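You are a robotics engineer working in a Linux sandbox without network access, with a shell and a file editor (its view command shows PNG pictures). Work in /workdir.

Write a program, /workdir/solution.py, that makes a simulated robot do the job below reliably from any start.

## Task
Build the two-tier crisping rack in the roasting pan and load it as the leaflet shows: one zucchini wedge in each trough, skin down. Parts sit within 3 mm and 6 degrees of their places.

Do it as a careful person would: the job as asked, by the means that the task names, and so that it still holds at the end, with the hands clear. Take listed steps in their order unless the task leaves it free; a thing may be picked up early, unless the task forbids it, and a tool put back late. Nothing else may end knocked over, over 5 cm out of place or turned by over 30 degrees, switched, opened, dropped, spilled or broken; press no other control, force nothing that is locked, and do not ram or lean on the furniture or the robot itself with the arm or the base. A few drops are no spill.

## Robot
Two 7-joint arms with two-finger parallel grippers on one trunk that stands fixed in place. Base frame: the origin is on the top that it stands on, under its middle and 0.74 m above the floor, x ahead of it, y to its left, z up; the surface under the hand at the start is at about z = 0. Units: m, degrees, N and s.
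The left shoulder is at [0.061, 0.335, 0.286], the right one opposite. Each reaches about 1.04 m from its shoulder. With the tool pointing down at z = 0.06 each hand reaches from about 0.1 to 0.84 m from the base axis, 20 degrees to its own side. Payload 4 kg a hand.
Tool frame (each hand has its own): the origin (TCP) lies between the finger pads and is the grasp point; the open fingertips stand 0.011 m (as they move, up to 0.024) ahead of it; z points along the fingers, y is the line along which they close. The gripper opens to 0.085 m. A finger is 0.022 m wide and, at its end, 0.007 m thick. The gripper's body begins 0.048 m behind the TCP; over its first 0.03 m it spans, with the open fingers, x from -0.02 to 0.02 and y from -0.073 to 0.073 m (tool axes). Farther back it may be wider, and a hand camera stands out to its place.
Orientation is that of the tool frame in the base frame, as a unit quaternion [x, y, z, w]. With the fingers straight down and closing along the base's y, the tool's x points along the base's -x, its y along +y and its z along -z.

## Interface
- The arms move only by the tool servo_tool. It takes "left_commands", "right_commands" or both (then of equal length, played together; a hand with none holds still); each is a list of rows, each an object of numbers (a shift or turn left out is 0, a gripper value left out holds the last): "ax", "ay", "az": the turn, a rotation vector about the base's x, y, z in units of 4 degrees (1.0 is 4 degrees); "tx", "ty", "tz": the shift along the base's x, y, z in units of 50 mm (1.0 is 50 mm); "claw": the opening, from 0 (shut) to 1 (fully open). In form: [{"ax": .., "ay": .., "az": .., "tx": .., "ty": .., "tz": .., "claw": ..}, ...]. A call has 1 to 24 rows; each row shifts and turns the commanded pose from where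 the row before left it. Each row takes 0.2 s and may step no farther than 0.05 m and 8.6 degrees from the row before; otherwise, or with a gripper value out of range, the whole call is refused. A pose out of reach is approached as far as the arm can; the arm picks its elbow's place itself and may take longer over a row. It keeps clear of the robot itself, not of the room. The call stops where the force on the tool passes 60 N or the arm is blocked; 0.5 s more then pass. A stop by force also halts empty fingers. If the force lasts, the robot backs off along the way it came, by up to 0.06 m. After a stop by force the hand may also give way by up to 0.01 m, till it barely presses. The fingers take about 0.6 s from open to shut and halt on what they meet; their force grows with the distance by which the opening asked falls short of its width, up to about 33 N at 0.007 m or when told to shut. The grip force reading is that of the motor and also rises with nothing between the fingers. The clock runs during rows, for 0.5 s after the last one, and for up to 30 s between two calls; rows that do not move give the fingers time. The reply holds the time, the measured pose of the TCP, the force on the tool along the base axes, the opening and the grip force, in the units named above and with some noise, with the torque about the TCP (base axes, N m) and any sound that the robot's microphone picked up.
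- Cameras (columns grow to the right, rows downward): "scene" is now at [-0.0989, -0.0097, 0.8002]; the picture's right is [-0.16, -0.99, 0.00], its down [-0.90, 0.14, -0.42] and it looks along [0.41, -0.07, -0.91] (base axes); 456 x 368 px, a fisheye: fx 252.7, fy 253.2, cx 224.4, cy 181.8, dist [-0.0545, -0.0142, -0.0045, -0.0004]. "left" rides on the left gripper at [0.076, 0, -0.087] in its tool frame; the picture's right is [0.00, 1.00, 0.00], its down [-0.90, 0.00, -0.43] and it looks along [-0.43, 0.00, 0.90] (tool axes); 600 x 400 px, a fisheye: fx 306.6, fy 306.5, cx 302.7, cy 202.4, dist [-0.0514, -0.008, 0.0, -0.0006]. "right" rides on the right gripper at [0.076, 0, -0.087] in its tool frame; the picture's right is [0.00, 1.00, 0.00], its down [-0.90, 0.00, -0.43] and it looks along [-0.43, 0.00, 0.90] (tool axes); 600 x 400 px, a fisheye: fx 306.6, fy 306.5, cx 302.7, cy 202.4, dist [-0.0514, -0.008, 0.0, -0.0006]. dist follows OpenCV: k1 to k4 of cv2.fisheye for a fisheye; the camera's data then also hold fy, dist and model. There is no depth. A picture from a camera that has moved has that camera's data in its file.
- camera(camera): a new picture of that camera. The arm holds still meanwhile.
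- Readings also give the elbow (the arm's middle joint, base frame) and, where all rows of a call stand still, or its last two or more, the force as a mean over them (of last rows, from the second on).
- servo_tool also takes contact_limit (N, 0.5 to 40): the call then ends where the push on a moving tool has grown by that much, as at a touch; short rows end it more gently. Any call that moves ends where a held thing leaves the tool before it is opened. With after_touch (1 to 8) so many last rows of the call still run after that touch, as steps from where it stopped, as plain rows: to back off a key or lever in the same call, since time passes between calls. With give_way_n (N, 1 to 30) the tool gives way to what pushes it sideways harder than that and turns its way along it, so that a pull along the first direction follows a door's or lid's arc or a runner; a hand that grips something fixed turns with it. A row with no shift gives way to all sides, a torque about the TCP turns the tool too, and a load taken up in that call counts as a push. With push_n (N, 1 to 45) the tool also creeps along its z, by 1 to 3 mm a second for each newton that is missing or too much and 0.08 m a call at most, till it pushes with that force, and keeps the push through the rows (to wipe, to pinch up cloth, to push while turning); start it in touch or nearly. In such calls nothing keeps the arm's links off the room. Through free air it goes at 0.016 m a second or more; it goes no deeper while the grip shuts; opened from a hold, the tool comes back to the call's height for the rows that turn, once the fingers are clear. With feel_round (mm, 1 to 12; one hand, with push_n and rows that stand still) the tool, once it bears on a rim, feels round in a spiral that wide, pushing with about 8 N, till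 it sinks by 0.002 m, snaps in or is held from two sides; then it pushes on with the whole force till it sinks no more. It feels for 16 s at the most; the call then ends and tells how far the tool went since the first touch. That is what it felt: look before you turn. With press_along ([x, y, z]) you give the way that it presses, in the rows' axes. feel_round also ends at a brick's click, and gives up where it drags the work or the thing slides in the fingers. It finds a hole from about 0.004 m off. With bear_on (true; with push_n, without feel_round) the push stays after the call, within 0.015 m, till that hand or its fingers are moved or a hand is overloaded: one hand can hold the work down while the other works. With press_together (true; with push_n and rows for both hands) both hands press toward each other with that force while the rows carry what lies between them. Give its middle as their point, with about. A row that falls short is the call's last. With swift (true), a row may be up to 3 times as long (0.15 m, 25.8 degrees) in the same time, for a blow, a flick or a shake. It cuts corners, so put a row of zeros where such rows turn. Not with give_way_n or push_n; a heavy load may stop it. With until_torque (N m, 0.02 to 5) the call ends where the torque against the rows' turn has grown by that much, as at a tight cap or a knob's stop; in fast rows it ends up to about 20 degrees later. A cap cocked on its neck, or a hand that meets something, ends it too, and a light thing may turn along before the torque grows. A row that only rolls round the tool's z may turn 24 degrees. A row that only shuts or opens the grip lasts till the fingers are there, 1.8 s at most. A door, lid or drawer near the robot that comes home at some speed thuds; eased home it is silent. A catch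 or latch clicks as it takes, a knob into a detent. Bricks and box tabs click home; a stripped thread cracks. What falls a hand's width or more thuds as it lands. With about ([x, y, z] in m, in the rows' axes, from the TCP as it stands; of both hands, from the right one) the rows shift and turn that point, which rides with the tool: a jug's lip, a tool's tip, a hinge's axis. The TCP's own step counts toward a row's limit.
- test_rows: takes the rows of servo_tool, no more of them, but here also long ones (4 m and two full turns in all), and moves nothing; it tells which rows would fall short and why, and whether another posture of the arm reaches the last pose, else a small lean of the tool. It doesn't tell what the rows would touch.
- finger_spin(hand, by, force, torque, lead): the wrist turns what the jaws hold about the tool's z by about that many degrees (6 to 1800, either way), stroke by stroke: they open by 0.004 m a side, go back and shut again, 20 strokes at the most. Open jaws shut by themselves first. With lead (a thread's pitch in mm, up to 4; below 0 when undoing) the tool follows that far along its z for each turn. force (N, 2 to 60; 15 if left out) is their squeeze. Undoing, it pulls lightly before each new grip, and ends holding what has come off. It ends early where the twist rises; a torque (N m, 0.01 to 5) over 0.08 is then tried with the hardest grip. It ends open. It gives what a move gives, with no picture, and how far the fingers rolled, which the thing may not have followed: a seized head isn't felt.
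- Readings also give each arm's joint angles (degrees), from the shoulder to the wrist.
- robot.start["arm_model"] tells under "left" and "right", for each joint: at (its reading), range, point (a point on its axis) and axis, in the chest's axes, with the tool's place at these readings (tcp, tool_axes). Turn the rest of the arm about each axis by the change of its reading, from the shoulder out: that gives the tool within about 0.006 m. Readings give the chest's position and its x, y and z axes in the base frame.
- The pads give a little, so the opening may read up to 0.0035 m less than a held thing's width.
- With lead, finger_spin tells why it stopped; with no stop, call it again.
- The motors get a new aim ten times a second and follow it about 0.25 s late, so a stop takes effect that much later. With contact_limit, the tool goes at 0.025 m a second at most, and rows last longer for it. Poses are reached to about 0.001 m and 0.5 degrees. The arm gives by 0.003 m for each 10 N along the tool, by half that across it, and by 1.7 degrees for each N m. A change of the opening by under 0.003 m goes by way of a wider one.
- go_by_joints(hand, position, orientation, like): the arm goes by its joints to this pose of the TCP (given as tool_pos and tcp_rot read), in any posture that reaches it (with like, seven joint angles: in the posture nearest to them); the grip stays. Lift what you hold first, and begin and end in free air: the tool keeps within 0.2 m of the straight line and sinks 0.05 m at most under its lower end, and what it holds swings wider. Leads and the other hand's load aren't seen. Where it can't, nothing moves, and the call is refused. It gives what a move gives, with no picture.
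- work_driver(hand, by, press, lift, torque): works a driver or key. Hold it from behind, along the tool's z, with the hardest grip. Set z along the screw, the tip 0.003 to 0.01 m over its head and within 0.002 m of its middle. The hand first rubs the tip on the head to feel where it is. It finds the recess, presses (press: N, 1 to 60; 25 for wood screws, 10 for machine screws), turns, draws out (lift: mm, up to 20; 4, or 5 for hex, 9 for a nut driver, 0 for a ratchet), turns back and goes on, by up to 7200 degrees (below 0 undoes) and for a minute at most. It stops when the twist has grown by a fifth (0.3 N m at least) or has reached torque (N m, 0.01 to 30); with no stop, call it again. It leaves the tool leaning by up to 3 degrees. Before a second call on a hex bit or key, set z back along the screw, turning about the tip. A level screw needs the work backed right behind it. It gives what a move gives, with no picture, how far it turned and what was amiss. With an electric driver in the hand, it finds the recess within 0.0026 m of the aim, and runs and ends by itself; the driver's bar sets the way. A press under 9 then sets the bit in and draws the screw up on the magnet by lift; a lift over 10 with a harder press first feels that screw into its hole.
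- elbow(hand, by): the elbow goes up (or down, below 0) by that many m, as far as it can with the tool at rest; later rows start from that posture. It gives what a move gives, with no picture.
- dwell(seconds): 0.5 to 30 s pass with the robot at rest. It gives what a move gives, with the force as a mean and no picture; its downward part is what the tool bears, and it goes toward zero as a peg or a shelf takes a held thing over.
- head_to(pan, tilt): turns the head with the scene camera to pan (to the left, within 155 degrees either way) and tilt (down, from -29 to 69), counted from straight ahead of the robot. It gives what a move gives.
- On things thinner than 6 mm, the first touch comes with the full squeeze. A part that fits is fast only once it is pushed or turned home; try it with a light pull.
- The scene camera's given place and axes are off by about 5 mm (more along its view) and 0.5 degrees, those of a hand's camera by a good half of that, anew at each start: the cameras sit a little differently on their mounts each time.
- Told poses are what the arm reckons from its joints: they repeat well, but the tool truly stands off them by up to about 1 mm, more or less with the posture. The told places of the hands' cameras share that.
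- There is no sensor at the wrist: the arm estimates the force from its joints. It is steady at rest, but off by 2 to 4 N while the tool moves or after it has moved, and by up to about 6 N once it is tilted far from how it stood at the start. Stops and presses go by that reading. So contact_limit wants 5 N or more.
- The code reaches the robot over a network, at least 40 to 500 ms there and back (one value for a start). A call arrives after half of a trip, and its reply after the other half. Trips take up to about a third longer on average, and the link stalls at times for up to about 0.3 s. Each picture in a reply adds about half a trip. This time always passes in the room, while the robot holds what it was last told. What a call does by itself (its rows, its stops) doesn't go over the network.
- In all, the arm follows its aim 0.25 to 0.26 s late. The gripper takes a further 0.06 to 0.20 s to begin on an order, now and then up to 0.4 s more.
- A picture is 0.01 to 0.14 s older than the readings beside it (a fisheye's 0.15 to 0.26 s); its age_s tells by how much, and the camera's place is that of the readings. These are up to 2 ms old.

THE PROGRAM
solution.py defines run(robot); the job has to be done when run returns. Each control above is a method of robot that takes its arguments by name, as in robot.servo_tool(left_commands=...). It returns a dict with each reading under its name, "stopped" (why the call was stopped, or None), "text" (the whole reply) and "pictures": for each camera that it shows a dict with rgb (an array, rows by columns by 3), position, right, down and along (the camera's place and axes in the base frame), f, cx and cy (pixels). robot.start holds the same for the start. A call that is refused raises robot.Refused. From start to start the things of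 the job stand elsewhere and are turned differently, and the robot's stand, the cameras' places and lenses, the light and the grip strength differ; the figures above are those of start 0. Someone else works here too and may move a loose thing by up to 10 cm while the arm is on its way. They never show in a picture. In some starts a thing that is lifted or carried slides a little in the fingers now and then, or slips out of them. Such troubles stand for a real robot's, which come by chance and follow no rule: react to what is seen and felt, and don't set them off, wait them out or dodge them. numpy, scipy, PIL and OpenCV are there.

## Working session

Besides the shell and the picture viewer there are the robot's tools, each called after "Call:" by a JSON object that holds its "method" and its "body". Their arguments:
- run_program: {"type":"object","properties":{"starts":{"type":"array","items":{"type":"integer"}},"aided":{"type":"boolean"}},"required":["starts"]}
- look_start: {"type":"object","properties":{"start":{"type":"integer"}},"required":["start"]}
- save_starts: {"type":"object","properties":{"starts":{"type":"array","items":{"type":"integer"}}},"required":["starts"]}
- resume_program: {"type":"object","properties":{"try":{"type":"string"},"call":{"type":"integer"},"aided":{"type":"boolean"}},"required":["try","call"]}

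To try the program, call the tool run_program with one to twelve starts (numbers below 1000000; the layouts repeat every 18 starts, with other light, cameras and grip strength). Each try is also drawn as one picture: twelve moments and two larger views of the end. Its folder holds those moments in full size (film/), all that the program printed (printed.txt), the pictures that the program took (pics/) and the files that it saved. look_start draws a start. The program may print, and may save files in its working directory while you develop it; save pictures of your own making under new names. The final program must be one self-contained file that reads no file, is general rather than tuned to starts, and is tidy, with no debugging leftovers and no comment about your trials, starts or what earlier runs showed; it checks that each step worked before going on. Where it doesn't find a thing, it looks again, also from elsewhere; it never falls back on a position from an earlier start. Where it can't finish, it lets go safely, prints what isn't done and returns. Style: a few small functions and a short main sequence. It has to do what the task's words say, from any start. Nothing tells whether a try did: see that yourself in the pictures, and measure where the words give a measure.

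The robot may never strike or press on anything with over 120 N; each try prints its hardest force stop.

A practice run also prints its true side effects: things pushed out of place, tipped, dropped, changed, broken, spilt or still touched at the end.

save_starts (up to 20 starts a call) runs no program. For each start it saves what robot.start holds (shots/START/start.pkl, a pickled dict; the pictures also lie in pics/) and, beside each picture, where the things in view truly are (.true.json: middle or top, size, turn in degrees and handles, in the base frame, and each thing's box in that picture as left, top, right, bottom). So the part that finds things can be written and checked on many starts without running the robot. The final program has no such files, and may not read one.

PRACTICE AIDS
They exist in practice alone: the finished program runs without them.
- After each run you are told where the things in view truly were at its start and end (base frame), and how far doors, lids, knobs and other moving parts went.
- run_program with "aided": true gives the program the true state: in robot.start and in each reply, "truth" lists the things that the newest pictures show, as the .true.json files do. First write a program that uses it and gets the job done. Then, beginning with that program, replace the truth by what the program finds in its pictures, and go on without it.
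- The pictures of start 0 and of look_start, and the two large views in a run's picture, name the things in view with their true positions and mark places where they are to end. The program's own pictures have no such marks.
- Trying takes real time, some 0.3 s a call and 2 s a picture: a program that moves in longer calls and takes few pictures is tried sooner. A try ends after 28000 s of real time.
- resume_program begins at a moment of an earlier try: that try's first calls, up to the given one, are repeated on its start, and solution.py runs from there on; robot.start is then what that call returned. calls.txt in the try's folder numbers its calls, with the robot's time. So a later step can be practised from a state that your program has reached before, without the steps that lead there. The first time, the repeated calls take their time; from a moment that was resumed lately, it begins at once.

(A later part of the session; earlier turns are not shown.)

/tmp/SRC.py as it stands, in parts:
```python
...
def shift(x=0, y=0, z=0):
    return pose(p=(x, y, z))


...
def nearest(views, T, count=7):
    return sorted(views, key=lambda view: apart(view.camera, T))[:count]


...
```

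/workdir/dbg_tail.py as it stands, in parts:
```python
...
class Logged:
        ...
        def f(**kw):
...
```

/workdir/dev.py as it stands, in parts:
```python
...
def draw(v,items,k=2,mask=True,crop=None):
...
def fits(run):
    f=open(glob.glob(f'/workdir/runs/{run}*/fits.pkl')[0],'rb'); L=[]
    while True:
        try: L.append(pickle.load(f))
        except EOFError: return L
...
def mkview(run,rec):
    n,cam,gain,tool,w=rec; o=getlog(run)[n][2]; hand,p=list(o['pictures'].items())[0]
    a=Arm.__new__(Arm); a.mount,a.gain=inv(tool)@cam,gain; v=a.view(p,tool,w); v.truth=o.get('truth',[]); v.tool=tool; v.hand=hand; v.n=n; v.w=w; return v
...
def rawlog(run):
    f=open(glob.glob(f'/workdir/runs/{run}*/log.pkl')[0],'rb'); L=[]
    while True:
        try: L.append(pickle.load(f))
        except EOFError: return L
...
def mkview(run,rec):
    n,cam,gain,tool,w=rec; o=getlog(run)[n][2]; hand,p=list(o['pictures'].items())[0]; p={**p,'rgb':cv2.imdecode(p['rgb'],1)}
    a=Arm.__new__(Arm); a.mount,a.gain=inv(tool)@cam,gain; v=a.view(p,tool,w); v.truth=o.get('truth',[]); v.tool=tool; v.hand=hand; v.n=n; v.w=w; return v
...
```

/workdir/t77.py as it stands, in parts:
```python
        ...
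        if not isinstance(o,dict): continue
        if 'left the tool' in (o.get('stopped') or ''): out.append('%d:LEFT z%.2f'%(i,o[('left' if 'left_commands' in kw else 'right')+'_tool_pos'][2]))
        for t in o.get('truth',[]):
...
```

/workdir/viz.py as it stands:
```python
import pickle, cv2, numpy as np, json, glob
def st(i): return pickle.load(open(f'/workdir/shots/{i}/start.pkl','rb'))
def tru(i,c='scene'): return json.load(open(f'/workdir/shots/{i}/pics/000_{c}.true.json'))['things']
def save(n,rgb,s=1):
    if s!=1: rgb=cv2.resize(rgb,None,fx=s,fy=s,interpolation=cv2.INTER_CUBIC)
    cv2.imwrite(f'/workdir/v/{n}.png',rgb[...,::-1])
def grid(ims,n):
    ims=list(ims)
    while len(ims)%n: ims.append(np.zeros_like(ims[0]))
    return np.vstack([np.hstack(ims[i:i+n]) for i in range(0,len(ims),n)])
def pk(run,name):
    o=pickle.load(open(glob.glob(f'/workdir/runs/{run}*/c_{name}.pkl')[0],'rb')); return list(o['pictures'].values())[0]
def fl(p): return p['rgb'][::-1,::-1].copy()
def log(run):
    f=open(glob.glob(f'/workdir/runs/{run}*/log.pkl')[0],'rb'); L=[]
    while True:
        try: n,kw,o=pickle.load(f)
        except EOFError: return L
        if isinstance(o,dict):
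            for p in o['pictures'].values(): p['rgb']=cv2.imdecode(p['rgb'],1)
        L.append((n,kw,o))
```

```bash
cd /workdir && cat src/i_job.py; cat dbg_tail.py; cat xdrop.py; cat rs.py
```

```text
# ---------------------------------------------------------------- moving one part

IN_HAND = {"tray": (0.003, 0.0005, 0.003, 1, 3, 0.4), "post": None, "wedge": (0.003, 0.0005, 0.003, 0, 3, 0.4)}
OVERTRAVEL = {"tray": 0.004, "post": 0.016, "wedge": 0}
SEATED = {"tray": (0.002, 0.002, 0.0007, 0.3, 0.3, 1), "wedge": (0.003, 0.001, 0.0007, 5, 1, 2)}
CARRY_HEIGHT = 0.135
PLACE_HOVER = 0.04


def find_again(cell, part, views):
    if not cell.update(part, views):
        cell.doubts.append(part.pose)
        raise Trouble(f"the {part.model.name} is not where it was")


def approach(cell, arm, part, grip, aim):
    """Comes to hover over a part and measures it on the way; aim() tells where the tool is to go."""
    cell.park(but=arm)
    arm.rise()
    arm.go(overhead(arm.hand, shift(z=grip.hover) @ aim() @ shift(z=-0.08), TRAVEL_HEIGHT))
    arm.grip(FULL_OPENING)
    views = [arm.look()]
    for thing in cell.things:
        reach = {PLATTER.name: 0.2, WEDGE.name: 0.11, POST.name: 0.11}.get(thing.model.name, 0)
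        if thing is not part and not thing.base and apart(thing.pose, part.pose) < reach:
            cell.update(thing, views)
    find_again(cell, part, views)
    arm.grip(grip.opening)
    arm.slide(shift(z=grip.hover) @ aim())
    find_again(cell, part, views + [arm.look()])
    tool = aim()
    arm.slide(shift(z=grip.hover - 0.005) @ tool)
    return tool


def check_held(cell, arm, part, views=()):
    name = part.model.name
    if abs(arm.opening - GRIPS[name].width) > 0.003 or (views and not cell.update(part, views, IN_HAND[name])):
        raise Trouble(f"the {name} slipped in the fingers")


def close_on(cell, arm, part, tool):
    """Lowers the fingers round a part, narrowed if they land on something beside it, and shuts them."""
    grip = GRIPS[part.model.name]
    cell.failed_picks.append(tool)
    if arm.lower(tool, 0.002) > 0.003:
        arm.withdraw(shift(z=0.002) @ arm.pose)
        arm.grip(grip.width + 0.0005)
        if arm.lower(tool, 0.002) > 0.003:
            raise Trouble(f"the fingers landed on something beside the {part.model.name}")
    arm.grip(grip.squeeze)
    if arm.opening < 0.003:
        cell.doubts.append(part.pose)
    check_held(cell, arm, part)


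def lift(cell, arm, part, origin):
    part.put(origin, arm)
    if part.model is not FALLEN:
        part.local[1, 3] = 0
    arm.taken = part, origin, arm.pose
    arm.rise(CARRY_HEIGHT + arm.pose[2, 3] - lowest(part.balls()))
    check_held(cell, arm, part)
    cell.failed_picks.pop()


def pick_up(cell, move):
    """Takes the part, choosing the grip anew with each closer look; returns the move as it then stands."""
    arm, part = move.arm, move.part

    def aim():
        nonlocal move
        like = move.turned @ move.grasp
        move = plan(cell, [arm], [part], [move.seat], like)
        if not move.arm:
            cell.failed_picks.append(like)
            raise NoRoom(f"there is no room to take the {part.model.name}")
        return move.turned @ move.grasp

    close_on(cell, arm, part, approach(cell, arm, part, GRIPS[part.model.name], aim))
    lift(cell, arm, part, move.turned)
    return move


def carry(arm, part, tool):
    """Brings a held part to high above the tool pose and a little behind it, where the camera sees past it."""
    height = CARRY_HEIGHT + tool[2, 3] - lowest(moved(tool @ part.local, part.model.balls))
    arm.rise(height)
    arm.sweep(overhead(arm.hand, tool @ shift(x=-0.04), height))


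def set_down(cell, move):
    """Carries the part to its seat, measuring both on the way, and lets go once it is down."""
    arm, part, seat = move.arm, move.part, move.seat
    guide = seat.base and (cell.pan if seat.model is TRAY else seat.base.part)

    def tool():
        return seat.tool(move.placed @ inv(part.local))

    def measure(views):
        check_held(cell, arm, part, views[-1:])
        if guide and not cell.update(guide, views):
            raise Trouble(f"the {guide.model.name} is not where it was")
        if effort(cell, arm, tool(), GRIPS[part.model.name].release, cell.obstacles(arm, [part]), 0.003) == np.inf:
            raise Trouble(f"the {part.model.name} has slid too far in the fingers")

    carry(arm, part, tool())
    views = [arm.look()]
    measure(views)
    for _ in range(3):
        arm.slide(seat.above(tool(), PLACE_HOVER))
        measure(views + [arm.look()])
        arm.slide(seat.above(tool(), PLACE_HOVER - 0.005))
        if arm.lower(tool(), OVERTRAVEL[part.model.name]) < 0.003:
            break
        arm.withdraw(seat.above(arm.pose, 0.02))
    else:
        raise Trouble(f"the {part.model.name} would not go into its place")
    arm.grip(GRIPS[part.model.name].release)
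    seat.take(part, seat.pose)
    arm.taken = None
    arm.withdraw(seat.above(arm.pose, 0.07))


def check_seated(cell, seat, views):
    if not (socket_filled(views, seat.part.pose) if seat.model is POST else
            cell.update(seat.part, views, SEATED[seat.model.name], 2 if seat.model is TRAY else 1)):
        cell.vacate(seat)
        raise Trouble(f"the {seat.name} is not in its place")


def transfer(cell, move):
    move = pick_up(cell, move)
    set_down(cell, move)
    if move.seat.base:
        move.arm.grip(FULL_OPENING)
        views = [move.arm.look()]
        if move.seat.model is not TRAY:
            cell.update(move.seat.base.part, views)
        check_seated(cell, move.seat, views)


def push(cell, shove):
    """Slides a part where it lies: by its handle, its ridge or its end."""
    arm, part, grip = shove.arm, shove.part, shove.grip
    tool = approach(cell, arm, part, grip, lambda: squared(cell, part) @ shove.grasp)
    start = squared(cell, part)
    if arm.lower(tool, 0.001) > 0.005:
        raise Trouble(f"the fingers landed on something beside the {part.model.name}")
    if arm.stopped:
        arm.slide(shift(z=0.0015) @ arm.pose)
    arm.grip(grip.squeeze)
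    end = start @ shove.way @ inv(start) @ arm.pose
    raised = at_height(arm.pose, end[2, 3])
    arm.follow(steps(arm.pose, raised, 0.002) + steps(raised, end, 0.002, 2), contact_limit=10)
    arm.home_in(end)
    arm.grip(grip.release)
    part.put(start @ shove.way, part.base)
    arm.withdraw(shift(z=0.07) @ arm.pose)
    part.shoves += 1
    arm.grip(FULL_OPENING)
    find_again(cell, part, [arm.look()])


def put_back(cell, arm, part, origin, tool):
    """Returns a held part to where it was taken from, the same way up if the hand has room for that."""
    if effort(cell, arm, origin @ inv(part.local), GRIPS[part.model.name].release, cell.obstacles(arm, [part]), 0.003) < np.inf:
        tool = origin @ inv(part.local)
    carry(arm, part, tool)
    arm.slide(shift(z=0.06) @ tool)
    arm.lower(tool, 0.003)


def lay_down(cell, arm):
    """Lays the wedge that an arm has freed on its spare place."""
    part, place, _ = arm.taken
    cell.park(but=arm)
    check_held(cell, arm, part)
    put_back(cell, arm, *arm.taken)
    arm.grip(GRIPS["wedge"].opening)
    part.put(place, None)
    arm.taken, part.in_cloth = None, 0.0


def pin_cloth(helper, pin):
    """Presses the cloth down with both fingertips and keeps it so."""
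    helper.grip(PIN_OPENING)
    helper.go(overhead(helper.hand, pin @ shift(z=-0.2), TRAVEL_HEIGHT))
    helper.slide(pin @ shift(z=-0.08))
    helper.follow(steps(helper.pose, pin, 0.004), contact_limit=10)
    helper.servo([{}] * 8, push_n=12, bear_on=True)
    helper.check_at(pin, 0.025)


def draw_out(cell, draw):
    """Pulls a stuck wedge out of the cloth and lays it on a bare spot."""
    arm, helper, part, grip = draw.arm, draw.helper, draw.part, GRIPS["wedge"]
    place = spare_place(cell, arm, part, draw.grasp)
    close_on(cell, arm, part, approach(cell, arm, part, grip, lambda: footprint(part) @ draw.grasp))
    start = footprint(part)
    pin_cloth(helper, start @ draw.pin)
    part.put(start, arm)
    for way in PULL:
        arm.slide(start @ way @ draw.grasp, 0.003)
    arm.taken = part, place, place @ draw.grasp
    helper.withdraw(helper.pose @ shift(z=-0.12))
    lay_down(cell, arm)


def restore_cloth(cell):
    """Draws the heap of cloth back to where it lay, if freeing a wedge has dragged it off."""
    home, cell.cloth_home = cell.cloth_home, None
    arm, above = plan_pinching(cell, cell.arms, home, home)
    cell.park(but=arm)
    for _ in range(3):
        arm.grip(FULL_OPENING)
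        arm.rise()
        arm.go(overhead(arm.hand, above, 0.3))
        here = heap_middle(find_cloth([arm.look()], [home - 0.25, home + 0.25]), home)
        if np.hypot(*(here - home)) < 0.02:
            return
        _, tool = plan_pinching(cell, [arm], here, home)
        arm.go(overhead(arm.hand, tool, TRAVEL_HEIGHT))
        arm.slide(shift(z=0.08) @ tool)
        arm.follow(steps(arm.pose, tool, 0.005), contact_limit=8)
        arm.grip(0)
        arm.follow(steps(arm.pose, shift(*home - here, 0.01) @ arm.pose, 0.006), contact_limit=15)
    arm.grip(FULL_OPENING)


def hand_over(cell, handover):
    """Turns a fallen wedge skin down by passing it from hand to hand, and lays it on a bare spot."""
    arm, helper, part, taken = handover.arm, handover.helper, handover.part, handover.taken
    tool = approach(cell, arm, part, GRIPS[FALLEN.name], lambda: squared(cell, part) @ handover.grasp)
    close_on(cell, arm, part, tool)
    lift(cell, arm, part, squared(cell, part))
    arm.rise(HANDOVER[2])
    arm.sweep(handover.shown @ handover.grasp)
    helper.grip(FULL_OPENING)
    helper.go(part.pose @ taken @ shift(z=-0.12))
    part.model, views = WEDGE, []
    place = spare_place(cell, helper, part, taken)
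    for gap in (0.09, 0.055):
        helper.slide(part.pose @ taken @ shift(z=-gap))
        views.append(helper.look())
        find_again(cell, part, views)
    helper.grip(PIN_OPENING)
    helper.slide(part.pose @ taken, 0.005)
    helper.grip(GRIPS["wedge"].squeeze)
    check_held(cell, helper, part)
    arm.grip(PIN_OPENING)
    part.put(helper.pose @ inv(taken), helper)
    arm.taken, helper.taken = None, (part, place, place @ taken)
    arm.withdraw(arm.pose @ shift(z=-0.1))
    lay_down(cell, helper)


def let_go(cell):
    """Empties both hands and lifts them clear."""
    for arm in cell.arms:
        if arm.taken and arm.opening > GRIPS[arm.taken[0].model.name].squeeze + 0.001:
            put_back(cell, arm, *arm.taken)
        arm.grip(min(arm.opening + 0.006, FULL_OPENING))
        arm.taken, cell.things = None, [thing for thing in cell.things if thing.base is not arm]
        arm.rise()


# ---------------------------------------------------------------- the job

MOST_SETBACKS, MOST_MOVES, MOST_CORRECTIONS = 5, 40, 4
GOOD_FIT = {"tray": 0.5, "post": 1, "wedge": 0.62}
ACTIONS = {Move: transfer, Shove: push, Draw: draw_out, Handover: hand_over}


def choose_inspector(cell):
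    """The arm, and its turn over the pan, that best sees both tiers."""
    def cost(choice):
        arm, yaw = choice
        return sum(effort(cell, arm, T, FULL_OPENING, cell.obstacles(arm, []))
                   for (seat,) in cell.stages[::3] for T in inspection_poses(seat, yaw))

    return min(product(cell.arms, (0, 180)), key=cost)


def inspection_poses(seat, yaw):
    return [seat.ideal @ pointing_down((0, y, 0.16), yaw) for y in (-0.115, 0.115)]


def inspect(cell):
    """Measures the topmost tray and its load against the pan.

    The upper tray hides the pan's rim, so it is measured by the same arm against the pan as that arm saw it before."""
    seats = cell.top_seats()
    known = cell.gauge is not None and apart(cell.gauge, cell.pan.pose) < 0.005 and angle_between(cell.gauge, cell.pan.pose) < 2
    if not known:
        cell.inspector = choose_inspector(cell)
    arm, yaw = cell.inspector
    tools, views = inspection_poses(seats[0], yaw), []
    cell.park(but=arm)
    arm.rise()
    arm.grip(FULL_OPENING)
    arm.go(overhead(arm.hand, tools[0], TRAVEL_HEIGHT))
    for T in tools:
        arm.slide(T)
        views.append(arm.look())
    if known and seats[0].base.part is not cell.pan:
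        cell.pan.put(cell.gauge, None)
    else:
        find_again(cell, cell.pan, views)
        cell.gauge = cell.pan.pose
    for seat in seats:
        check_seated(cell, seat, sorted(views, key=lambda view: -apart(view.camera, seat.pose)))


def straighten(cell):
    """Corrects the seated parts that are in view till all sit well; an empty tray that can't be shoved is to be set anew."""
    corrections = Counter()
    while cell.top_seats():
        inspect(cell)
        poor = [seat for seat in cell.top_seats()
                if seat.misfit() > GOOD_FIT[seat.model.name] and corrections[seat] < MOST_CORRECTIONS]
        if not poor:
            return
        for seat in poor[:1] if poor[0].model is TRAY else poor:
            shove = plan_correction(cell, seat)
            corrections[seat] += 1
            if shove.cost < np.inf:
                push(cell, shove)
            elif seat.model is TRAY and seat.misfit() > 1 and len(cell.top_seats()) == 1:
                return cell.vacate(seat)


def build(cell):
    cell.survey()
    straighten(cell)
    for _ in range(MOST_MOVES):
        if cell.cloth_home is not None and all(part.in_cloth < TOUCHES_CLOTH for part in cell.loose()):
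            restore_cloth(cell)
        seats = cell.next_seats()
        if not seats:
            return
        step = plan_next(cell, seats)
        if cell.cloth_home is None and step.part.in_cloth >= TOUCHES_CLOTH:
            cell.cloth_home = heap_middle(cell.cloth, step.part.pose[:2, 3])
        with suppress(NoRoom):
            ACTIONS[type(step)](cell, step)
        if all(seat.part for seat in seats):
            straighten(cell)
    raise Trouble("the rack is taking too many moves")


def attempt(step, cell):
    try:
        step(cell)
    except Trouble as trouble:
        print(f"Setback: {trouble}.")
        return False
    return True


def report(cell):
    undone = [f"{seat.name} {'out of place' if seat.part else 'missing'}" for seat in cell.seats
              if not seat.part or seat.misfit() > 1]
    print("Not done: " + "; ".join(undone) + "." if undone else "The rack is built and loaded.")


def run(robot):
    cell, setbacks = Cell(robot), Counter()
    while max(setbacks.values(), default=0) < MOST_SETBACKS and not attempt(build, cell):
        attempt(let_go, cell)
        setbacks[sum(seat.part is not None for seat in cell.seats)] += 1
    attempt(Cell.park, cell)
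    report(cell)


# ======== development only
import pickle as _pk, time as _tm, traceback as _tb
_R = None
_N = open('notes.txt', 'w')
def note(*a):
    print('%3d %5.0f' % (_R._n, _R.t), *a, file=_N, flush=True)
class Logged:
    def __init__(s, r):
        s._r = r; s.start = dict(r.start); s.start['pictures'] = {h: r.start.get('pictures', {}).get(h) or r.camera(camera=h)['pictures'][h] for h in SIDE}; s.start.update({k: v for k, v in (r.dwell(seconds=0.5) if 'left_tool_pos' not in r.start else {}).items() if k != 'pictures'}); s.Refused = r.Refused; s._f = open('log.pkl', 'wb'); s._n = 0; s.t = 0; s.truth = []; s._dump('start', {}, r.start)
    def _dump(s, n, kw, o):
        if isinstance(o, dict):
            s.t = o.get('t', s.t)
            if n == 'camera': s.truth = o.get('truth', [])
            o = dict(o); o['pictures'] = {c: {**p, 'rgb': cv2.imencode('.png', p['rgb'])[1]} for c, p in o.get('pictures', {}).items()}
        _pk.dump((n, kw, o), s._f); s._f.flush()
    def __getattr__(s, n):
        def f(**kw):
            s._n += 1
            try: o = getattr(s._r, n)(**kw)
            except s.Refused as e:
                s._dump(n, kw, str(e)); note('REFUSED', n, str(e)[:90]); raise
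            s._dump(n, kw, o); s.latest = o
            if o.get('stopped') and 'contact_limit' not in kw: note('STOP', n, o['stopped'])
            for h in SIDE:
                if h + '_elbow' in o and n in ('servo_tool', 'go_by_joints') and (h + '_commands' in kw or kw.get('hand') == h):
                    T = pose(Rotation.from_quat(o[h + '_tcp_rot']).as_matrix(), o[h + '_tool_pos'])
                    d = np.linalg.norm(arm_at(h, solve_arm(h, T))[1][7, :3] - o[h + '_elbow'])
                    if d > 0.08 and abs(d - s.__dict__.get('_d', 0)) > 0.04: note('elbow off %.2f' % d, h, n, o[h + '_elbow']); s._d = d
            return o
        return f
_TN = {'tray': ('trough tray', 0.024), 'post': ('rack post', 0), 'wedge': ('zucchini wedge', 0.0145), 'fallen wedge': ('zucchini wedge', 0.0145), 'roasting pan': ('roasting pan', 0.012)}
def _vs(thing):
    if thing.model.name not in _TN: return ''
    name, c = _TN[thing.model.name]; p = apply(thing.pose, Z * c)
    ts = [t for t in _R.truth if t['name'] == name]
    if not ts: return ''
    t = min(ts, key=lambda t: np.linalg.norm(p - t['centre']))
    return 'err %s tilt %.0f/%s' % (((p - t['centre']) * 1000).round(1).tolist(), tilt_of(thing.pose), t['tilt'])
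def _wrap(owner, name, after):
    g = globals() if owner is None else None
    f = g[name] if g else getattr(owner, name)
    def w(*a, **k):
        r = f(*a, **k); after(r, *a, **k); return r
    if g: g[name] = w
    else: setattr(owner, name, w)
_U = open('fits.pkl', 'wb')
def _update(cell, thing, views, freedom=None, last=1, _f=Cell.update):
    before = thing.pose; r = _f(cell, thing, views, freedom, last)
    d = inv(before) @ thing.pose
    note('  fit', thing.model.name, 'held' if thing.base in cell.arms else '', len(views), '%.2f' % thing.share, 'OK' if r else 'NO', (d[:3, 3] * 1000).round(1).tolist(), rotation_between(np.eye(4), d).round(1).tolist(), _vs(thing))
    _pk.dump(dict(n=_R._n, name=thing.model.name, before=before, after=thing.pose, share=thing.share, ok=r, held=thing.base in cell.arms, freedom=freedom, views=[(v.n, v.camera, v.gain, v.tool, v.opening) for v in views],
                  things=[(t.model.name, t.pose, bool(t.base)) for t in cell.things]), _U); _U.flush()
    return r
Cell.update = _update
def _snap(arm, _f=Arm.snap):
    p, T, w = _f(arm); p['n'] = _R._n; return p, T, w
Arm.snap = _snap
def _view(r, arm, picture, tool, opening): r.n, r.gain, r.tool, r.opening = picture['n'], arm.gain, tool, opening
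_wrap(Arm, 'view', _view)
_wrap(Arm, 'lower', lambda r, arm, T, b: note('  lower gap %.1f' % (r * 1000), 'touch' if arm.stopped else '', 'xy', ((arm.pose - T)[:2, 3] * 1000).round(1).tolist(), _R.latest[arm.hand + '_contact_force']))
_wrap(Arm, 'grip', lambda r, arm, w: w < 0.034 and note('  grip %.3f -> %.4f' % (w, arm.opening), _R.latest[arm.hand + '_grasp_force']))
def _ident(r, cell, views, *a):
    note('found', ' '.join('%s%s%.2f' % (t.model.name[:2], 'L' if tilt_of(t.pose) > 35 else 'S%d_' % (100 * t.in_cloth) * int(t.in_cloth > 0.2), t.share) for t in cell.things))
    _pk.dump(dict(n=_R._n, name='survey', views=[(v.n, v.camera, v.gain, v.tool, v.opening) for v in views], edges=(cell.right_edge, cell.left_edge), things=[(t.model.name, t.pose, bool(t.base)) for t in cell.things]), _U); _U.flush()
_wrap(Cell, 'identify', _ident)
def _pick(cell, move, _f=pick_up):
    T = move.turned @ move.grasp
    note('PICK', move.part.model.name, move.arm.hand, 'cost %.1f' % move.cost, move.part.pose[:3, 3].round(3).tolist(), 'yaw %.0f lean %.0f off %.0f' % (yaw_of(T), tilt_of(move.grasp), apply(move.grasp, Z * 0.023)[0] * 1000), '->', move.seat.name, move.seat.offset[:2, 3].tolist()); return _f(cell, move)
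pick_up = _pick
def _push(cell, s, _f=push):
    note('SHOVE', s.part.model.name, s.arm.hand, 'seated' if s.part.base else 'loose', 'open %.3f' % s.grip.opening, s.part.pose[:3, 3].round(3).tolist(), (s.way[:3, 3] * 1000).round(1).tolist(), round(yaw_of(s.way))); return _f(cell, s)
push = _push
def _draw(cell, d, _f=draw_out):
    note('DRAW', d.arm.hand, 'cost %.1f' % d.cost, d.part.pose[:3, 3].round(3).tolist(), 'yaw %.0f lean %.0f helper %.0f' % (yaw_of(d.part.pose), tilt_of(d.grasp), tilt_of(d.pin))); return _f(cell, d)
ACTIONS[Shove], ACTIONS[Draw] = _push, _draw
def _seated(cell, seat, views, _f=check_seated):
    _f(cell, seat, views)
    note('SEATED' if len(views) == 1 else ' insp', seat.name, 'misfit %.2f' % seat.misfit(), (seat.error()[:3, 3] * 1000).round(1).tolist(), rotation_between(np.eye(4), seat.error()).round(1).tolist())
check_seated = _seated
def _back(*a, _f=put_back): note('PUTBACK'); return _f(*a)
put_back = _back
def _init(s, m): note('TROUBLE', m); Exception.__init__(s, m)
Trouble.__init__ = _init
def run(robot, _f=run):
    global _R
    _R = Logged(robot)
    _f(_R)
    note('END')
def _hand(cell, d, _f=hand_over):
    note('HANDOVER', d.arm.hand, 'cost %.1f' % d.cost, d.part.pose[:3, 3].round(3).tolist(), 'yaw %.0f' % yaw_of(d.part.pose)); return _f(cell, d)
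ACTIONS[Handover] = _hand
def _hm(c, n, _f=heap_middle):
    r = _f(c, n); note('HEAP', r.round(3).tolist(), [t['centre'] for t in _R.truth if 'shirt' in t['name']]); return r
heap_middle = _hm
def drop_some(cell, seed, kinds):
    rng = np.random.default_rng(seed); done = []
    for model in kinds:
        parts = [p for p in cell.loose() if p.model is model and p not in done and p.in_cloth < 0.3]
        seats = [s for s in cell.stages[2 if model is POST else 1 if model is WEDGE else 0]]
        seats = [seats[rng.integers(len(seats))]]
        if model is not POST and seats[0].part: seats = [Seat(model, 'x', seats[0].base, shift(z=0.062) @ seats[0].offset)]
        move = plan(cell, cell.arms, parts, seats)
        if not move.arm: continue
        done.append(move.part)
        try: move = pick_up(cell, move)
        except Trouble: let_go(cell); continue
        arm, part = move.arm, move.part
        tool = move.seat.tool(move.placed @ inv(part.local))
        end = overhead(arm.hand, tool @ shift(x=-0.04), arm.pose[2, 3])
        a, b = solve_arm(arm.hand, arm.pose), solve_arm(arm.hand, end); k = rng.uniform(0.1, 1.0)
        at = lambda k: at_height(arm_at(arm.hand, a + (b - a) * min(k, 1))[0], end[2, 3])
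        arm.sweep(at(k))
        path = steps(arm.pose, at(k + 0.3), 0.025, 4)[:5]
        arm.servo([dict(zip(ROW_KEYS, np.r_[(q - p)[:3, 3] / 0.05, rotation_between(p, q) / 4].tolist()), claw=(arm.opening + 0.005) / 0.085) for p, q in zip([arm.pose] + path, path)])
        note('DROP', model.name, arm.pose[:3, 3].round(3).tolist())
        arm.taken = None; cell.things.remove(part); arm.rise()
def run(robot):
    global _R
    _R = R = Logged(robot)
    cell = Cell(R); cell.survey()
    drop_some(cell, SEED, KINDS)
    if FINISH:
        setbacks = Counter()
        while max(setbacks.values(), default=0) < MOST_SETBACKS and not attempt(build, cell):
            attempt(let_go, cell)
            setbacks[sum(seat.part is not None for seat in cell.seats)] += 1
        attempt(Cell.park, cell); report(cell); note('END')
    else: cell.survey()
import sys,glob,pickle,re,numpy as np
def records(d):
    f=open(d+'/log.pkl','rb')
    while True:
        try: yield pickle.load(f)
        except EOFError: return
def judge(things):
    """things: list of (name, centre, yaw, tilt); errors against the places in the pan"""
    pan=[t for t in things if t[0]=='roasting pan'][-1]; a=np.radians(pan[2]+90); R=np.array([[np.cos(a),np.sin(a)],[-np.sin(a),np.cos(a)]])
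    P={'trough tray':[(0,0,28),(0,0,90)],'rack post':[(x,y,43) for x in(-48,48) for y in(-120,120)],'zucchini wedge':[(0,y,z) for z in(26,88) for y in(-87,-36,36,87)]}
    out=[];worst=[0,0]
    for n,ps in P.items():
        for p in ps:
            c=[(np.r_[R@(np.array(t[1][:2])-pan[1][:2]),t[1][2]]*1000-p,t) for t in things if t[0]==n]
            c=[x for x in c if np.linalg.norm(x[0])<14]
            if not c: out.append('%s%s:-'%(n.split()[1][0],list(p))); continue
            e,t=c[-1]; ang=0 if 'post' in n else (t[2]-pan[2]+45)%90-45
            d=np.linalg.norm(e); g=np.hypot(ang,t[3]); worst=[max(worst[0],d),max(worst[1],g)]
            if d>2.1 or g>3.5: out.append('%s%s:%s y%d t%d'%(n.split()[1][0],list(p),e.round().astype(int).tolist(),ang,t[3]))
    return 'worst %.1f mm %.0f deg '%tuple(worst)+' '.join(out).replace(', ',',')
if __name__=='__main__':
  for d in sorted(glob.glob('/workdir/runs/%s*'%sys.argv[1]),key=lambda d:int(d.split('start')[1].split('_')[0])):
    N=open(d+'/notes.txt').read().splitlines(); st=int(d.split('start')[1].split('_')[0])
    seen=[]
    for n,kw,o in records(d):
        if n=='camera' and isinstance(o,dict): seen+=[(t['name'],t['centre'],t['yaw'],t['tilt']) for t in o.get('truth',[]) if 'yaw' in t]
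    print('==',d.split('/')[-1],'L%d'%(st%18),N[-1][:60],'|',open(d+'/printed.txt').read().strip().splitlines()[-1:][0][:60],'|',judge(seen) if seen else '')
    for l in N:
        if re.search('TROUBLE|SHOVE|PUTBACK|REFUSED|HANDOVER|DRAW|HEAP',l) or ('found' in l and len(l.split())!=21): print('    ',l[:135].replace('the commanded pose is now the measured one',''))
```

```bash
cd /workdir && cat dev.py | head -80; for d in runs/0[3-5]*; do if grep -q "left the tool\|slipped\|not where" $d/notes.txt 2>/dev/null; then echo "== $d $(tail -1 $d/printed.txt | cut -c1-50)"; grep -h "left the tool\|slipped\|not where" $d/notes.txt | cut -c1-110 | head -4; fi; done 2>/dev/null | tail -120
```

```text
import glob,sys,time,os
_src=''.join(open(f).read() for f in sorted(glob.glob('/workdir/src/[a-z]_*.py')))
open('/tmp/SRC.py','w').write(_src)
exec(compile(_src,'/tmp/SRC.py','exec'))
from viz import *
np.set_printoptions(precision=4,suppress=True,linewidth=170)
def toolof(o,h): return pose(Rotation.from_quat(o[h+'_tcp_rot']).as_matrix(),o[h+'_tool_pos'])
def shots(run):
    out=[]; 
    for i,(n,kw,o) in enumerate(log(run)):
        if not isinstance(o,dict): continue
        if 'left_tool_pos' in o: last=o
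        if n=='camera':
            c=kw['camera']; out.append(dict(i=i,cam=c,pic=o['pictures'][c],tool=None if c=='scene' else toolof(last,c),w=last.get(c+'_grip_width',0.085),truth=o.get('truth',[]),t=last['t']))
    return out
def issurvey(s): return s['tool'] is not None and abs(s['tool'][2,3]-0.25)<0.003 and abs(s['tool'][0,3]-0.3)<0.003
def load(run,only=issurvey,verbose=False):
    S=shots(run); V=[]
    for h in SIDE:
        Sh=[s for s in S if s['cam']==h and issurvey(s)][:8]
        mount,gain,share=calibrate([s['pic'] for s in Sh],inv(Sh[0]['tool'])@camera_pose(Sh[0]['pic']))
        if verbose: print(run,h,len(Sh),(mount[:3,3]*1000).round(1),gain.round(2),round(share,2))
        for s in S:
            if s['cam']==h and only(s):
                v=View(s['pic'],s['tool']@mount,gain); w=min(s['w'],0.0853)
                v.hide(moved(s['tool'],np.r_[finger_balls(w),hand_balls(w)])); v.shot=s; v.tool=s['tool']; v.hand=h; V.append(v)
    V.sort(key=lambda v:v.shot['i'])
    return V,S
RUNS=sorted([os.path.basename(p) for p in glob.glob('/workdir/runs/00[78]_*')],key=lambda r:int(r.split('start')[1])%18)
def draw(v,items,k=2,mask=True,crop=None):
    im=np.clip(v.colour,0,255).astype(np.uint8)
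    if mask: im[...,0]=np.where(v.clear>0,im[...,0],np.minimum(255,im[...,0].astype(int)+50))
    im=cv2.resize(im,None,fx=k,fy=k,interpolation=cv2.INTER_CUBIC)
    for m,T in items:
        e=m.edges(apply(inv(T),v.camera[:3,3])); uv=v.project(apply(T,e[:,:3]))
        for p in uv: cv2.circle(im,tuple(np.round(((p+0.5)*k-0.5)*16).astype(int).tolist()),14,(255,0,255),-1,cv2.LINE_AA,4)
    if crop is not None:
        c=((v.project(np.array(crop[0],float))+0.5)*k).astype(int); r=int(crop[1]*k)
        im=cv2.getRectSubPix(im,(2*r,2*r),(float(c[0]),float(c[1])))
    return im
def truths(S,name):
    d={}
    for s in S:
        if s['tool'] is not None and not issurvey(s): continue
        for t in s['truth']:
            if t['name']==name: d[tuple(t['centre'])]=t
    return list(d.values())
def mosaic(V,area,z,cell=0.001):
    P=plane(area,z,cell); best=np.full(P.shape[:2],-1.0); out=np.zeros(P.shape[:2]+(3,),np.float32)
    for v in V:
        uv=v.project(P); w=unit(v.camera[:3,3]-P)[...,2]*(sample(v.clear,uv)>0.99); m=w>best
        out[m]=sample(v.colour,uv)[m]; best[m]=w[m]
    return np.clip(out,0,255).astype(np.uint8)[::-1,::-1].copy()
def fits(run):
    f=open(glob.glob(f'/workdir/runs/{run}*/fits.pkl')[0],'rb'); L=[]
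    while True:
        try: L.append(pickle.load(f))
        except EOFError: return L
_LOG={}
def getlog(run):
    if run not in _LOG: _LOG.clear(); _LOG[run]=log(run)
    return _LOG[run]
def mkview(run,rec):
    n,cam,gain,tool,w=rec; o=getlog(run)[n][2]; hand,p=list(o['pictures'].items())[0]
    a=Arm.__new__(Arm); a.mount,a.gain=inv(tool)@cam,gain; v=a.view(p,tool,w); v.truth=o.get('truth',[]); v.tool=tool; v.hand=hand; v.n=n; v.w=w; return v
MODELS={m.name:m for m in (PAN,TRAY,POST,WEDGE,FALLEN,PLATTER,LEAFLET,CLOTH)}
def rawlog(run):
    f=open(glob.glob(f'/workdir/runs/{run}*/log.pkl')[0],'rb'); L=[]
    while True:
        try: L.append(pickle.load(f))
        except EOFError: return L
def getlog(run):
    if run not in _LOG: _LOG.clear(); _LOG[run]=rawlog(run)
    return _LOG[run]
def mkview(run,rec):
    n,cam,gain,tool,w=rec; o=getlog(run)[n][2]; hand,p=list(o['pictures'].items())[0]; p={**p,'rgb':cv2.imdecode(p['rgb'],1)}
    a=Arm.__new__(Arm); a.mount,a.gain=inv(tool)@cam,gain; v=a.view(p,tool,w); v.truth=o.get('truth',[]); v.tool=tool; v.hand=hand; v.n=n; v.w=w; return v
def inspections(runs):
    for run in runs:
        F=fits(run)
== runs/030_start11 Not done: wedge on the upper tray missing.
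254   433 TROUBLE the wedge slipped in the fingers
== runs/030_start13 The rack is built and loaded.
194   326 STOP servo_tool stopped in row 8 (right hand): the held thing left the tool; the commanded pose is n
194   326 TROUBLE the right hand did not get there: stopped in row 8 (right hand): the held thing left the too
== runs/030_start14 Not done: wedge on the upper tray missing.
 68   108 TROUBLE the tray is not where it was
388   560 STOP servo_tool stopped in row 8 (left hand): the held thing left the tool; the commanded pose is no
388   560 TROUBLE the left hand did not get there: stopped in row 8 (left hand): the held thing left the tool;
910  1351 STOP servo_tool stopped in row 4 (right hand): the held thing left the tool; the commanded pose is n
== runs/030_start9 Not done: wedge on the upper tray missing.
824  1272 TROUBLE the tray is not where it was
== runs/038_start10 Not done: post missing; upper tray missing; wedge 
999  1468 TROUBLE the post slipped in the fingers
== runs/038_start11 The rack is built and loaded.
809  1355 STOP servo_tool stopped in row 4 (left hand): the held thing left the tool; the commanded pose is no
== runs/039_start10 Not done: lower tray missing; wedge on the lower t
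624   963 STOP servo_tool stopped in row 13 (right hand): the held thing left the tool; the commanded pose is 
628   977 TROUBLE the wedge slipped in the fingers
== runs/039_start9 Not done: upper tray out of place.
632  1031 STOP servo_tool stopped in row 8 (left hand): the held thing left the tool; the commanded pose is no
== runs/041_start10 Not done: wedge on the upper tray missing; wedge o
330   859 TROUBLE the wedge is not where it was
594  1257 STOP servo_tool stopped in row 6 (left hand): the held thing left the tool; the commanded pose is no
770  1540 TROUBLE the wedge is not where it was
876  1696 STOP servo_tool stopped in row 5 (left hand): the held thing left the tool; the commanded pose is no
== runs/045_start9 now [0.116, -0.079, 0.015] -20.0 0 open 0.0848 0.1
 31    49 STOP servo_tool stopped in row 6 (right hand): the held thing left the tool; the commanded pose is n
== runs/046_start9 [ 0.15460286 -0.02932748  0.02144739]
131   222 TROUBLE the fallen wedge slipped in the fingers
== runs/047_start9 [ 0.15948743 -0.02705332  0.15147979]
 67   228 STOP servo_tool stopped in row 8 (right hand): the held thing left the tool; the commanded pose is n
 67   228 TROUBLE the right hand did not get there: stopped in row 8 (right hand): the held thing left the too
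== runs/050_start61 Not done: wedge on the lower tray missing; post mi
196   310 STOP servo_tool stopped in row 6 (right hand): the held thing left the tool; the commanded pose is n
196   310 TROUBLE the right hand did not get there: stopped in row 6 (right hand): the held thing left the too
315   492 STOP servo_tool stopped in row 7 (left hand): the held thing left the tool; the commanded pose is no
315   492 TROUBLE the left hand did not get there: stopped in row 7 (left hand): the held thing left the tool;
== runs/050_start63 The rack is built and loaded.
129   203 TROUBLE the wedge is not where it was
577   960 STOP servo_tool stopped in row 2 (left hand): the held thing left the tool; the commanded pose is no
577   960 TROUBLE the left hand did not get there: stopped in row 2 (left hand): the held thing left the tool;
700  1133 STOP servo_tool stopped in row 24 (right hand): the held thing left the tool; the commanded pose is 
== runs/050_start69 The rack is built and loaded.
143   241 TROUBLE the wedge slipped in the fingers
303   514 TROUBLE the wedge slipped in the fingers
747  1242 TROUBLE the wedge is not where it was
829  1366 STOP servo_tool stopped in row 3 (right hand): the held thing left the tool; the commanded pose is n
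== runs/052_start61 0.022 -0.025 3 0 gap -0.5 F 24.7 0.03 [0.03, (0.04
121   509 STOP servo_tool stopped in row 3 (right hand): the held thing left the tool; the commanded pose is n
313   862 STOP servo_tool stopped in row 3 (right hand): the held thing left the tool; the commanded pose is n
365   948 STOP servo_tool stopped in row 3 (right hand): the held thing left the tool; the commanded pose is n
417  1037 STOP servo_tool stopped in row 3 (right hand): the held thing left the tool; the commanded pose is n
== runs/054_start54 The rack is built and loaded.
242   454 STOP servo_tool stopped in row 6 (left hand): the held thing left the tool; the commanded pose is no
== runs/054_start64 The rack is built and loaded.
315   528 STOP servo_tool stopped in row 7 (right hand): the held thing left the tool; the commanded pose is n
319   541 TROUBLE the wedge slipped in the fingers
== runs/054_start79 Not done: post missing; upper tray missing; wedge 
445   666 STOP servo_tool stopped in row 10 (left hand): the held thing left the tool; the commanded pose is n
445   666 TROUBLE the left hand did not get there: stopped in row 10 (left hand): the held thing left the tool
782  1198 TROUBLE the post is not where it was
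```

```bash
cd /workdir && ls runs | tail -50; cat t87.py; cat runs/055*/notes.txt | grep -v "fit\|lower\|grip" | cut -c1-200
```

```text
029_start13
029_start5
030_start11
030_start12
030_start13
030_start14
030_start8
030_start9
031_start11
031_start7
031_start9
032_start13
033_start13
034_start13
035_start13
036_start13
037_start10
037_start11
038_start10
038_start11
039_start10
039_start15
039_start16
039_start17
039_start7
039_start9
040_start10
041_start10
042_start9
043_start9
044_start9
045_start9
046_start9
047_start9
048_start9
049_start9
050_start61
050_start63
050_start65
050_start69
051_start61
052_start61
053_start65
054_start54
054_start55
054_start56
054_start64
054_start68
054_start79
055_start79
from dev import *
run='054_start79'
for sv in [f for f in fits(run) if f['name']=='survey'][1:]:
    V=[mkview(run,r) for r in sv['views']]; r,l=sv['edges']; area=[(0.03,r+0.02),(0.6,l-0.02)]
    t=time.time()
    poses=resting((0.017,0.032),8,360,pose(rot(Y,72)))
    F=find(V,POST,area,poses,20,SHINE)
    for p in F: p.m=merit(V,p)
    print('%.1fs'%(time.time()-t),[(k,p.pose[:3,3].round(3).tolist(),round(tilt_of(p.pose)),round(p.share,2),round(p.m,2)) for k,p in sorted(enumerate(F),key=lambda p:-p[1].m)[:4]])
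    print('   near',[(k,p.pose[:3,3].round(3).tolist(),round(tilt_of(p.pose)),round(p.share,2),round(p.m,2)) for k,p in enumerate(F) if np.hypot(*(p.pose[:2,3]-(0.159,-0.319)))<0.03])
    for yaw in (-20,160):
        T=upright((0.159,-0.319,0.017),yaw)@pose(rot(Y,70)); T,s=fit(nearest(V,T),POST,T,POST.freedom,(5,3,2,2)); print('   true',yaw,T[:3,3],s,merit(V,Thing(POST,T,s)))
 61   571 found ro0.00 pl0.80 le0.81 tr0.73 tr0.62 we0.94 we0.92 weS38_0.86 we0.85 we0.71 we0.61 we0.57 we0.47 po0.46 po0.42 po0.42 po0.32 cl0.00
 61   571 PICK wedge left cost 5.7 [0.16, 0.413, 0.0] yaw 101 lean 23 off 32 -> x [0.0, 0.036]
 77   619 elbow off 0.10 left servo_tool [0.294, 0.3311, 0.6358]
 78   620 DROP wedge [0.291, 0.108, 0.161]
 79   622 PICK post left cost 0.2 [0.182, -0.102, 0.036] yaw -60 lean 0 off 0 -> post [-0.048, -0.12]
 94   649 DROP post [0.25, -0.01, 0.182]
 95   650 PICK post left cost 0.3 [0.109, -0.052, 0.033] yaw -60 lean 15 off -4 -> post [-0.048, -0.12]
110   672 DROP post [0.206, -0.032, 0.184]
111   674 PICK post right cost 1.5 [0.185, -0.41, 0.035] yaw -30 lean 30 off -7 -> post [-0.048, 0.12]
128   708 DROP post [0.24, 0.197, 0.181]
129   710 PICK post left cost 1.6 [0.145, -0.346, 0.035] yaw 30 lean 30 off -7 -> post [-0.048, 0.12]
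145   750 DROP post [0.248, 0.088, 0.182]
209   834 found ro0.92 pl0.81 le0.71 tr0.73 we0.61 we0.57 we0.47 we0.71 tr0.65 we0.88 weS44_0.82 we0.79 we0.45 cl0.00
```

```bash
cd /workdir && sed -n 80,140p dev.py; cat pv.py; cat > t90.py <<'E'
from dev import *
for run,call in (('030_start13',194),('030_start14',388),('050_start61',196),('050_start61',315),('050_start63',577),('054_start64',315),('054_start79',445)):
    L=rawlog(run); n,kw,o=L[call]; h='left' if 'left_commands' in kw else 'right'
    prev=[(i,L[i][2][h+'_tool_pos'],round(L[i][2]['t'],1)) for i in range(call-4,call+1) if isinstance(L[i][2],dict) and h+'_tool_pos' in L[i][2]]
    print(run,call,h,prev,o[h+'_grip_width'],o['text'][-200:].replace('\n',' ') if 'sound' in o['text'] or 'thud' in o['text'] else '')
E
python3 t90.py
```

```text
        F=fits(run)
        for k,f in enumerate(F[:-1]):
            if f['name']=='roasting pan' and len(f['views'])>=2 and F[k+1]['name']=='tray' and F[k+1]['n']==f['n']:
                yield run,f,[mkview(run,r) for r in f['views']],[Thing(MODELS[n],T) for n,T,b in f['things'] if b],F[k+1]['after']
R13=['013_start%d'%s for s in range(8)]
class FA:
    def __init__(s,h): s.hand=h
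def blank():
    c=Cell.__new__(Cell); c.arms=[FA(h) for h in SIDE]; c.failed_picks=[]; c.doubts=[]; c.tours=0
    root=Seat(PAN,'pan'); c.pan=root.part=Thing(PAN,np.eye(4)); c.stages=rack_stages(root); c.seats=sum(c.stages,[]); c.things=[]; return c
def recell(run,n,views=False):
    "the cell as it was known at the last record up to call n"
    F=[f for f in fits(run) if f['n']<=n]; sv=[f for f in F if f['name']=='survey'][-1]; c=blank()
    c.right_edge,c.left_edge=sv['edges']; V=[mkview(run,r) for r in sv['views']]
    area=[(0.03,c.right_edge+0.02),(0.6,c.left_edge-0.02)]
    c.cloth,c.bare=find_cloth(V,area),patches(V,area,'blue',10)
    th=F[-1]['things']; c.pan.local=th[0][1]; c.things=[c.pan]+[Thing(MODELS[n],T) for n,T,b in th[1:] if n!='cloth']+[c.cloth]; c.platter=c.things[1]
    for seat in c.seats:
        for t,(n,T,b) in zip(c.things,th):
            if b and seat.base.part and not seat.part and t.model is seat.model and not t.base and seat.misfit(t)<3.5: seat.take(t,T)
    return (c,V) if views else c
def insp():
    for d in pickle.load(open('/workdir/insp.pkl','rb')):
        V=[]
        for (n,cam,gain,tool,w),(hand,p) in zip(d['recs'],d['pics']):
            a=Arm.__new__(Arm); a.mount,a.gain=inv(tool)@cam,gain; v=a.view({**p,'rgb':cv2.imdecode(p['rgb'],1)},tool,w); v.hand=hand; v.tool=tool; V.append(v)
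        d['V']=V; d['T']=[Thing(MODELS[n],T) for n,T in d['things']]; yield d
def layouts():
    for k,d in sorted(pickle.load(open('/workdir/lay.pkl','rb')).items()):
        c=blank(); c.right_edge,c.left_edge=d['edges']; c.pan.local=d['things'][0][1]; c.bare=d['bare']; c.cloth=Thing(CLOTH._replace(balls=d['cloth']),np.eye(4))
        c.things=[c.pan]+[Thing(MODELS[n],T) for n,T,s in d['things'][1:]]+[c.cloth]; c.platter=c.things[1]
        for t,(n,T,s),r in zip(c.things,d['things'],d['red']): t.red=r
        c.truth=d['truth']; yield k,c
def why(cell, arm, tool, opening, obstacles):
    q = solve_arm(arm.hand, tool)
    fingers, hand = moved(tool, finger_balls(opening)), moved(tool, hand_balls(opening)); links = arm_at(arm.hand, q)[1]; body = np.r_[hand, links]
    return 'q %s marg %.0f/%.0f fing %.1f body %.1f self %.1f low %.1f floor %.1f'%(q.round().astype(int).tolist(),joint_margin(q), joint_margin(solve_arm(arm.hand, shift(z=0.06) @ tool)),1000*clearance(fingers, obstacles, 0.1),1000*clearance(body, obstacles, 0.1),1000*clearance(hand, np.r_[arm_base(arm.hand), links[:7]]),1000*(lowest(hand)-0.02),1000*cell.height(fingers))
def lay(k):
    c=dict(layouts())[k]
    for p in c.loose():
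        if p.model is WEDGE:
            m=np.mean(p.red,axis=1); p.in_cloth=m.max()
            if m.argmax()==0: p.local=p.local@pose(rot(Z,180))
    return c
from dev import *
# pv.py run:call ... pictures with the fitted things drawn
ims=[]
for a in sys.argv[1:]:
    run,n=a.split(':'); n=int(n); L=getlog(run)
    while L[n][0]!='camera': n-=1
    F=[f for f in fits(run) if f['n']==n and f['name']!='survey']
    if F: v=mkview(run,[r for f in F for r in f['views'] if r[0]==n][0]); im=draw(v,[(MODELS[f['name']],f['after']) for f in F],k=1,mask=False)
    else: im=cv2.imdecode(list(L[n][2]['pictures'].values())[0]['rgb'],1); im=cv2.resize(im,(600,400))
    cv2.putText(im,'%s:%d'%(run[-7:],n),(5,15),0,0.5,(255,255,0),1); ims.append(im)
save('a',grid(ims,2))
030_start13 194 right [(190, [0.1373, 0.0812, 0.0333], 318.3), (191, [0.1377, 0.0815, 0.0246], 320.4), (192, [0.1378, 0.0817, 0.0251], 321.7), (193, [0.1384, 0.0811, 0.1593], 324.0), (194, [0.2219, 0.0151, 0.1592], 326.2)] 0.0257 es: [[1.0, 0.0, 0.0], [0.0, 1.0, 0.0], [0.0, 0.0, 1.0]] head pan, tilt: [-0.1, 67.9] heard: thud stopped in row 8 (right hand): the held thing left the tool; the commanded pose is now the measured one
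030_start14 388 left [(384, [0.1842, -0.0757, 0.1261], 552.3), (385, [0.1848, -0.0751, 0.0682], 555.3), (386, [0.184, -0.0757, 0.0598], 557.3), (387, [0.1841, -0.0757, 0.0598], 558.5), (388, [0.1835, -0.0752, 0.1297], 560.5)] 0.0 
050_start61 196 right [(192, [0.4663, 0.2341, 0.074], 302.0), (193, [0.4654, 0.2343, 0.0305], 304.4), (194, [0.4665, 0.2348, 0.0248], 306.3), (195, [0.4656, 0.2352, 0.0254], 307.7), (196, [0.4672, 0.2347, 0.0709], 309.6)] 0.026 
050_start61 315 left [(311, [0.4728, 0.2392, 0.0732], 484.8), (312, [0.4733, 0.2398, 0.0308], 487.2), (313, [0.4735, 0.2399, 0.0246], 489.0), (314, [0.474, 0.2395, 0.0253], 490.3), (315, [0.475, 0.2391, 0.0778], 492.2)] 0.026 
050_start63 577 left [(573, [0.4117, 0.4293, 0.0318], 953.9), (574, [0.4122, 0.4293, 0.025], 955.9), (575, [0.4123, 0.4292, 0.0255], 957.1), (576, [0.4124, 0.4289, 0.1605], 959.4), (577, [0.4127, 0.4281, 0.1602], 960.2)] 0.0267 
054_start64 315 right [(311, [0.2812, 0.5746, 0.0322], 518.2), (312, [0.2811, 0.5747, 0.0316], 520.5), (313, [0.28, 0.5636, 0.0445], 522.5), (314, [0.2768, 0.5209, 0.0642], 526.3), (315, [0.2766, 0.5077, 0.0755], 528.3)] 0.026 
054_start79 445 left [(441, [0.1477, -0.3433, 0.0545], 658.2), (442, [0.1483, -0.3454, 0.0462], 660.0), (443, [0.1483, -0.3453, 0.046], 661.4), (444, [0.1686, -0.3449, 0.181], 663.6), (445, [0.2264, -0.2266, 0.1802], 666.1)] 0.0 xes: [[1.0, 0.0, 0.0], [0.0, 1.0, 0.0], [0.0, 0.0, 1.0]] head pan, tilt: [0.0, 67.9] heard: thud stopped in row 10 (left hand): the held thing left the tool; the commanded pose is now the measured one
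```

```bash
cd /workdir && cat viz.py | head -40; cat > t91.py <<'E'
from dev import *
ims=[]
for run,k,pts in (('055_start79',-1,[(0.275,0.12,0.032),(0.258,-0.034,0.028),(-0.036,0.051,0.0095),(-0.068,0.031,0.0095)]),('054_start79',1,[(0.159,-0.319,0.017)])):
    sv=[f for f in fits(run) if f['name']=='survey'][k]; V=[mkview(run,r) for r in sv['views']]
    for p in pts:
        for v in nearest(V,shift(*p),4): ims.append(draw(v,[],k=2,mask=True,crop=(p,55)))
save('a',grid(ims,4))
E
python3 t91.py
```

```text
import pickle, cv2, numpy as np, json, glob
def st(i): return pickle.load(open(f'/workdir/shots/{i}/start.pkl','rb'))
def tru(i,c='scene'): return json.load(open(f'/workdir/shots/{i}/pics/000_{c}.true.json'))['things']
def save(n,rgb,s=1):
    if s!=1: rgb=cv2.resize(rgb,None,fx=s,fy=s,interpolation=cv2.INTER_CUBIC)
    cv2.imwrite(f'/workdir/v/{n}.png',rgb[...,::-1])
def grid(ims,n):
    ims=list(ims)
    while len(ims)%n: ims.append(np.zeros_like(ims[0]))
    return np.vstack([np.hstack(ims[i:i+n]) for i in range(0,len(ims),n)])
def pk(run,name):
    o=pickle.load(open(glob.glob(f'/workdir/runs/{run}*/c_{name}.pkl')[0],'rb')); return list(o['pictures'].values())[0]
def fl(p): return p['rgb'][::-1,::-1].copy()
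def log(run):
    f=open(glob.glob(f'/workdir/runs/{run}*/log.pkl')[0],'rb'); L=[]
    while True:
        try: n,kw,o=pickle.load(f)
        except EOFError: return L
        if isinstance(o,dict):
            for p in o['pictures'].values(): p['rgb']=cv2.imdecode(p['rgb'],1)
        L.append((n,kw,o))
```

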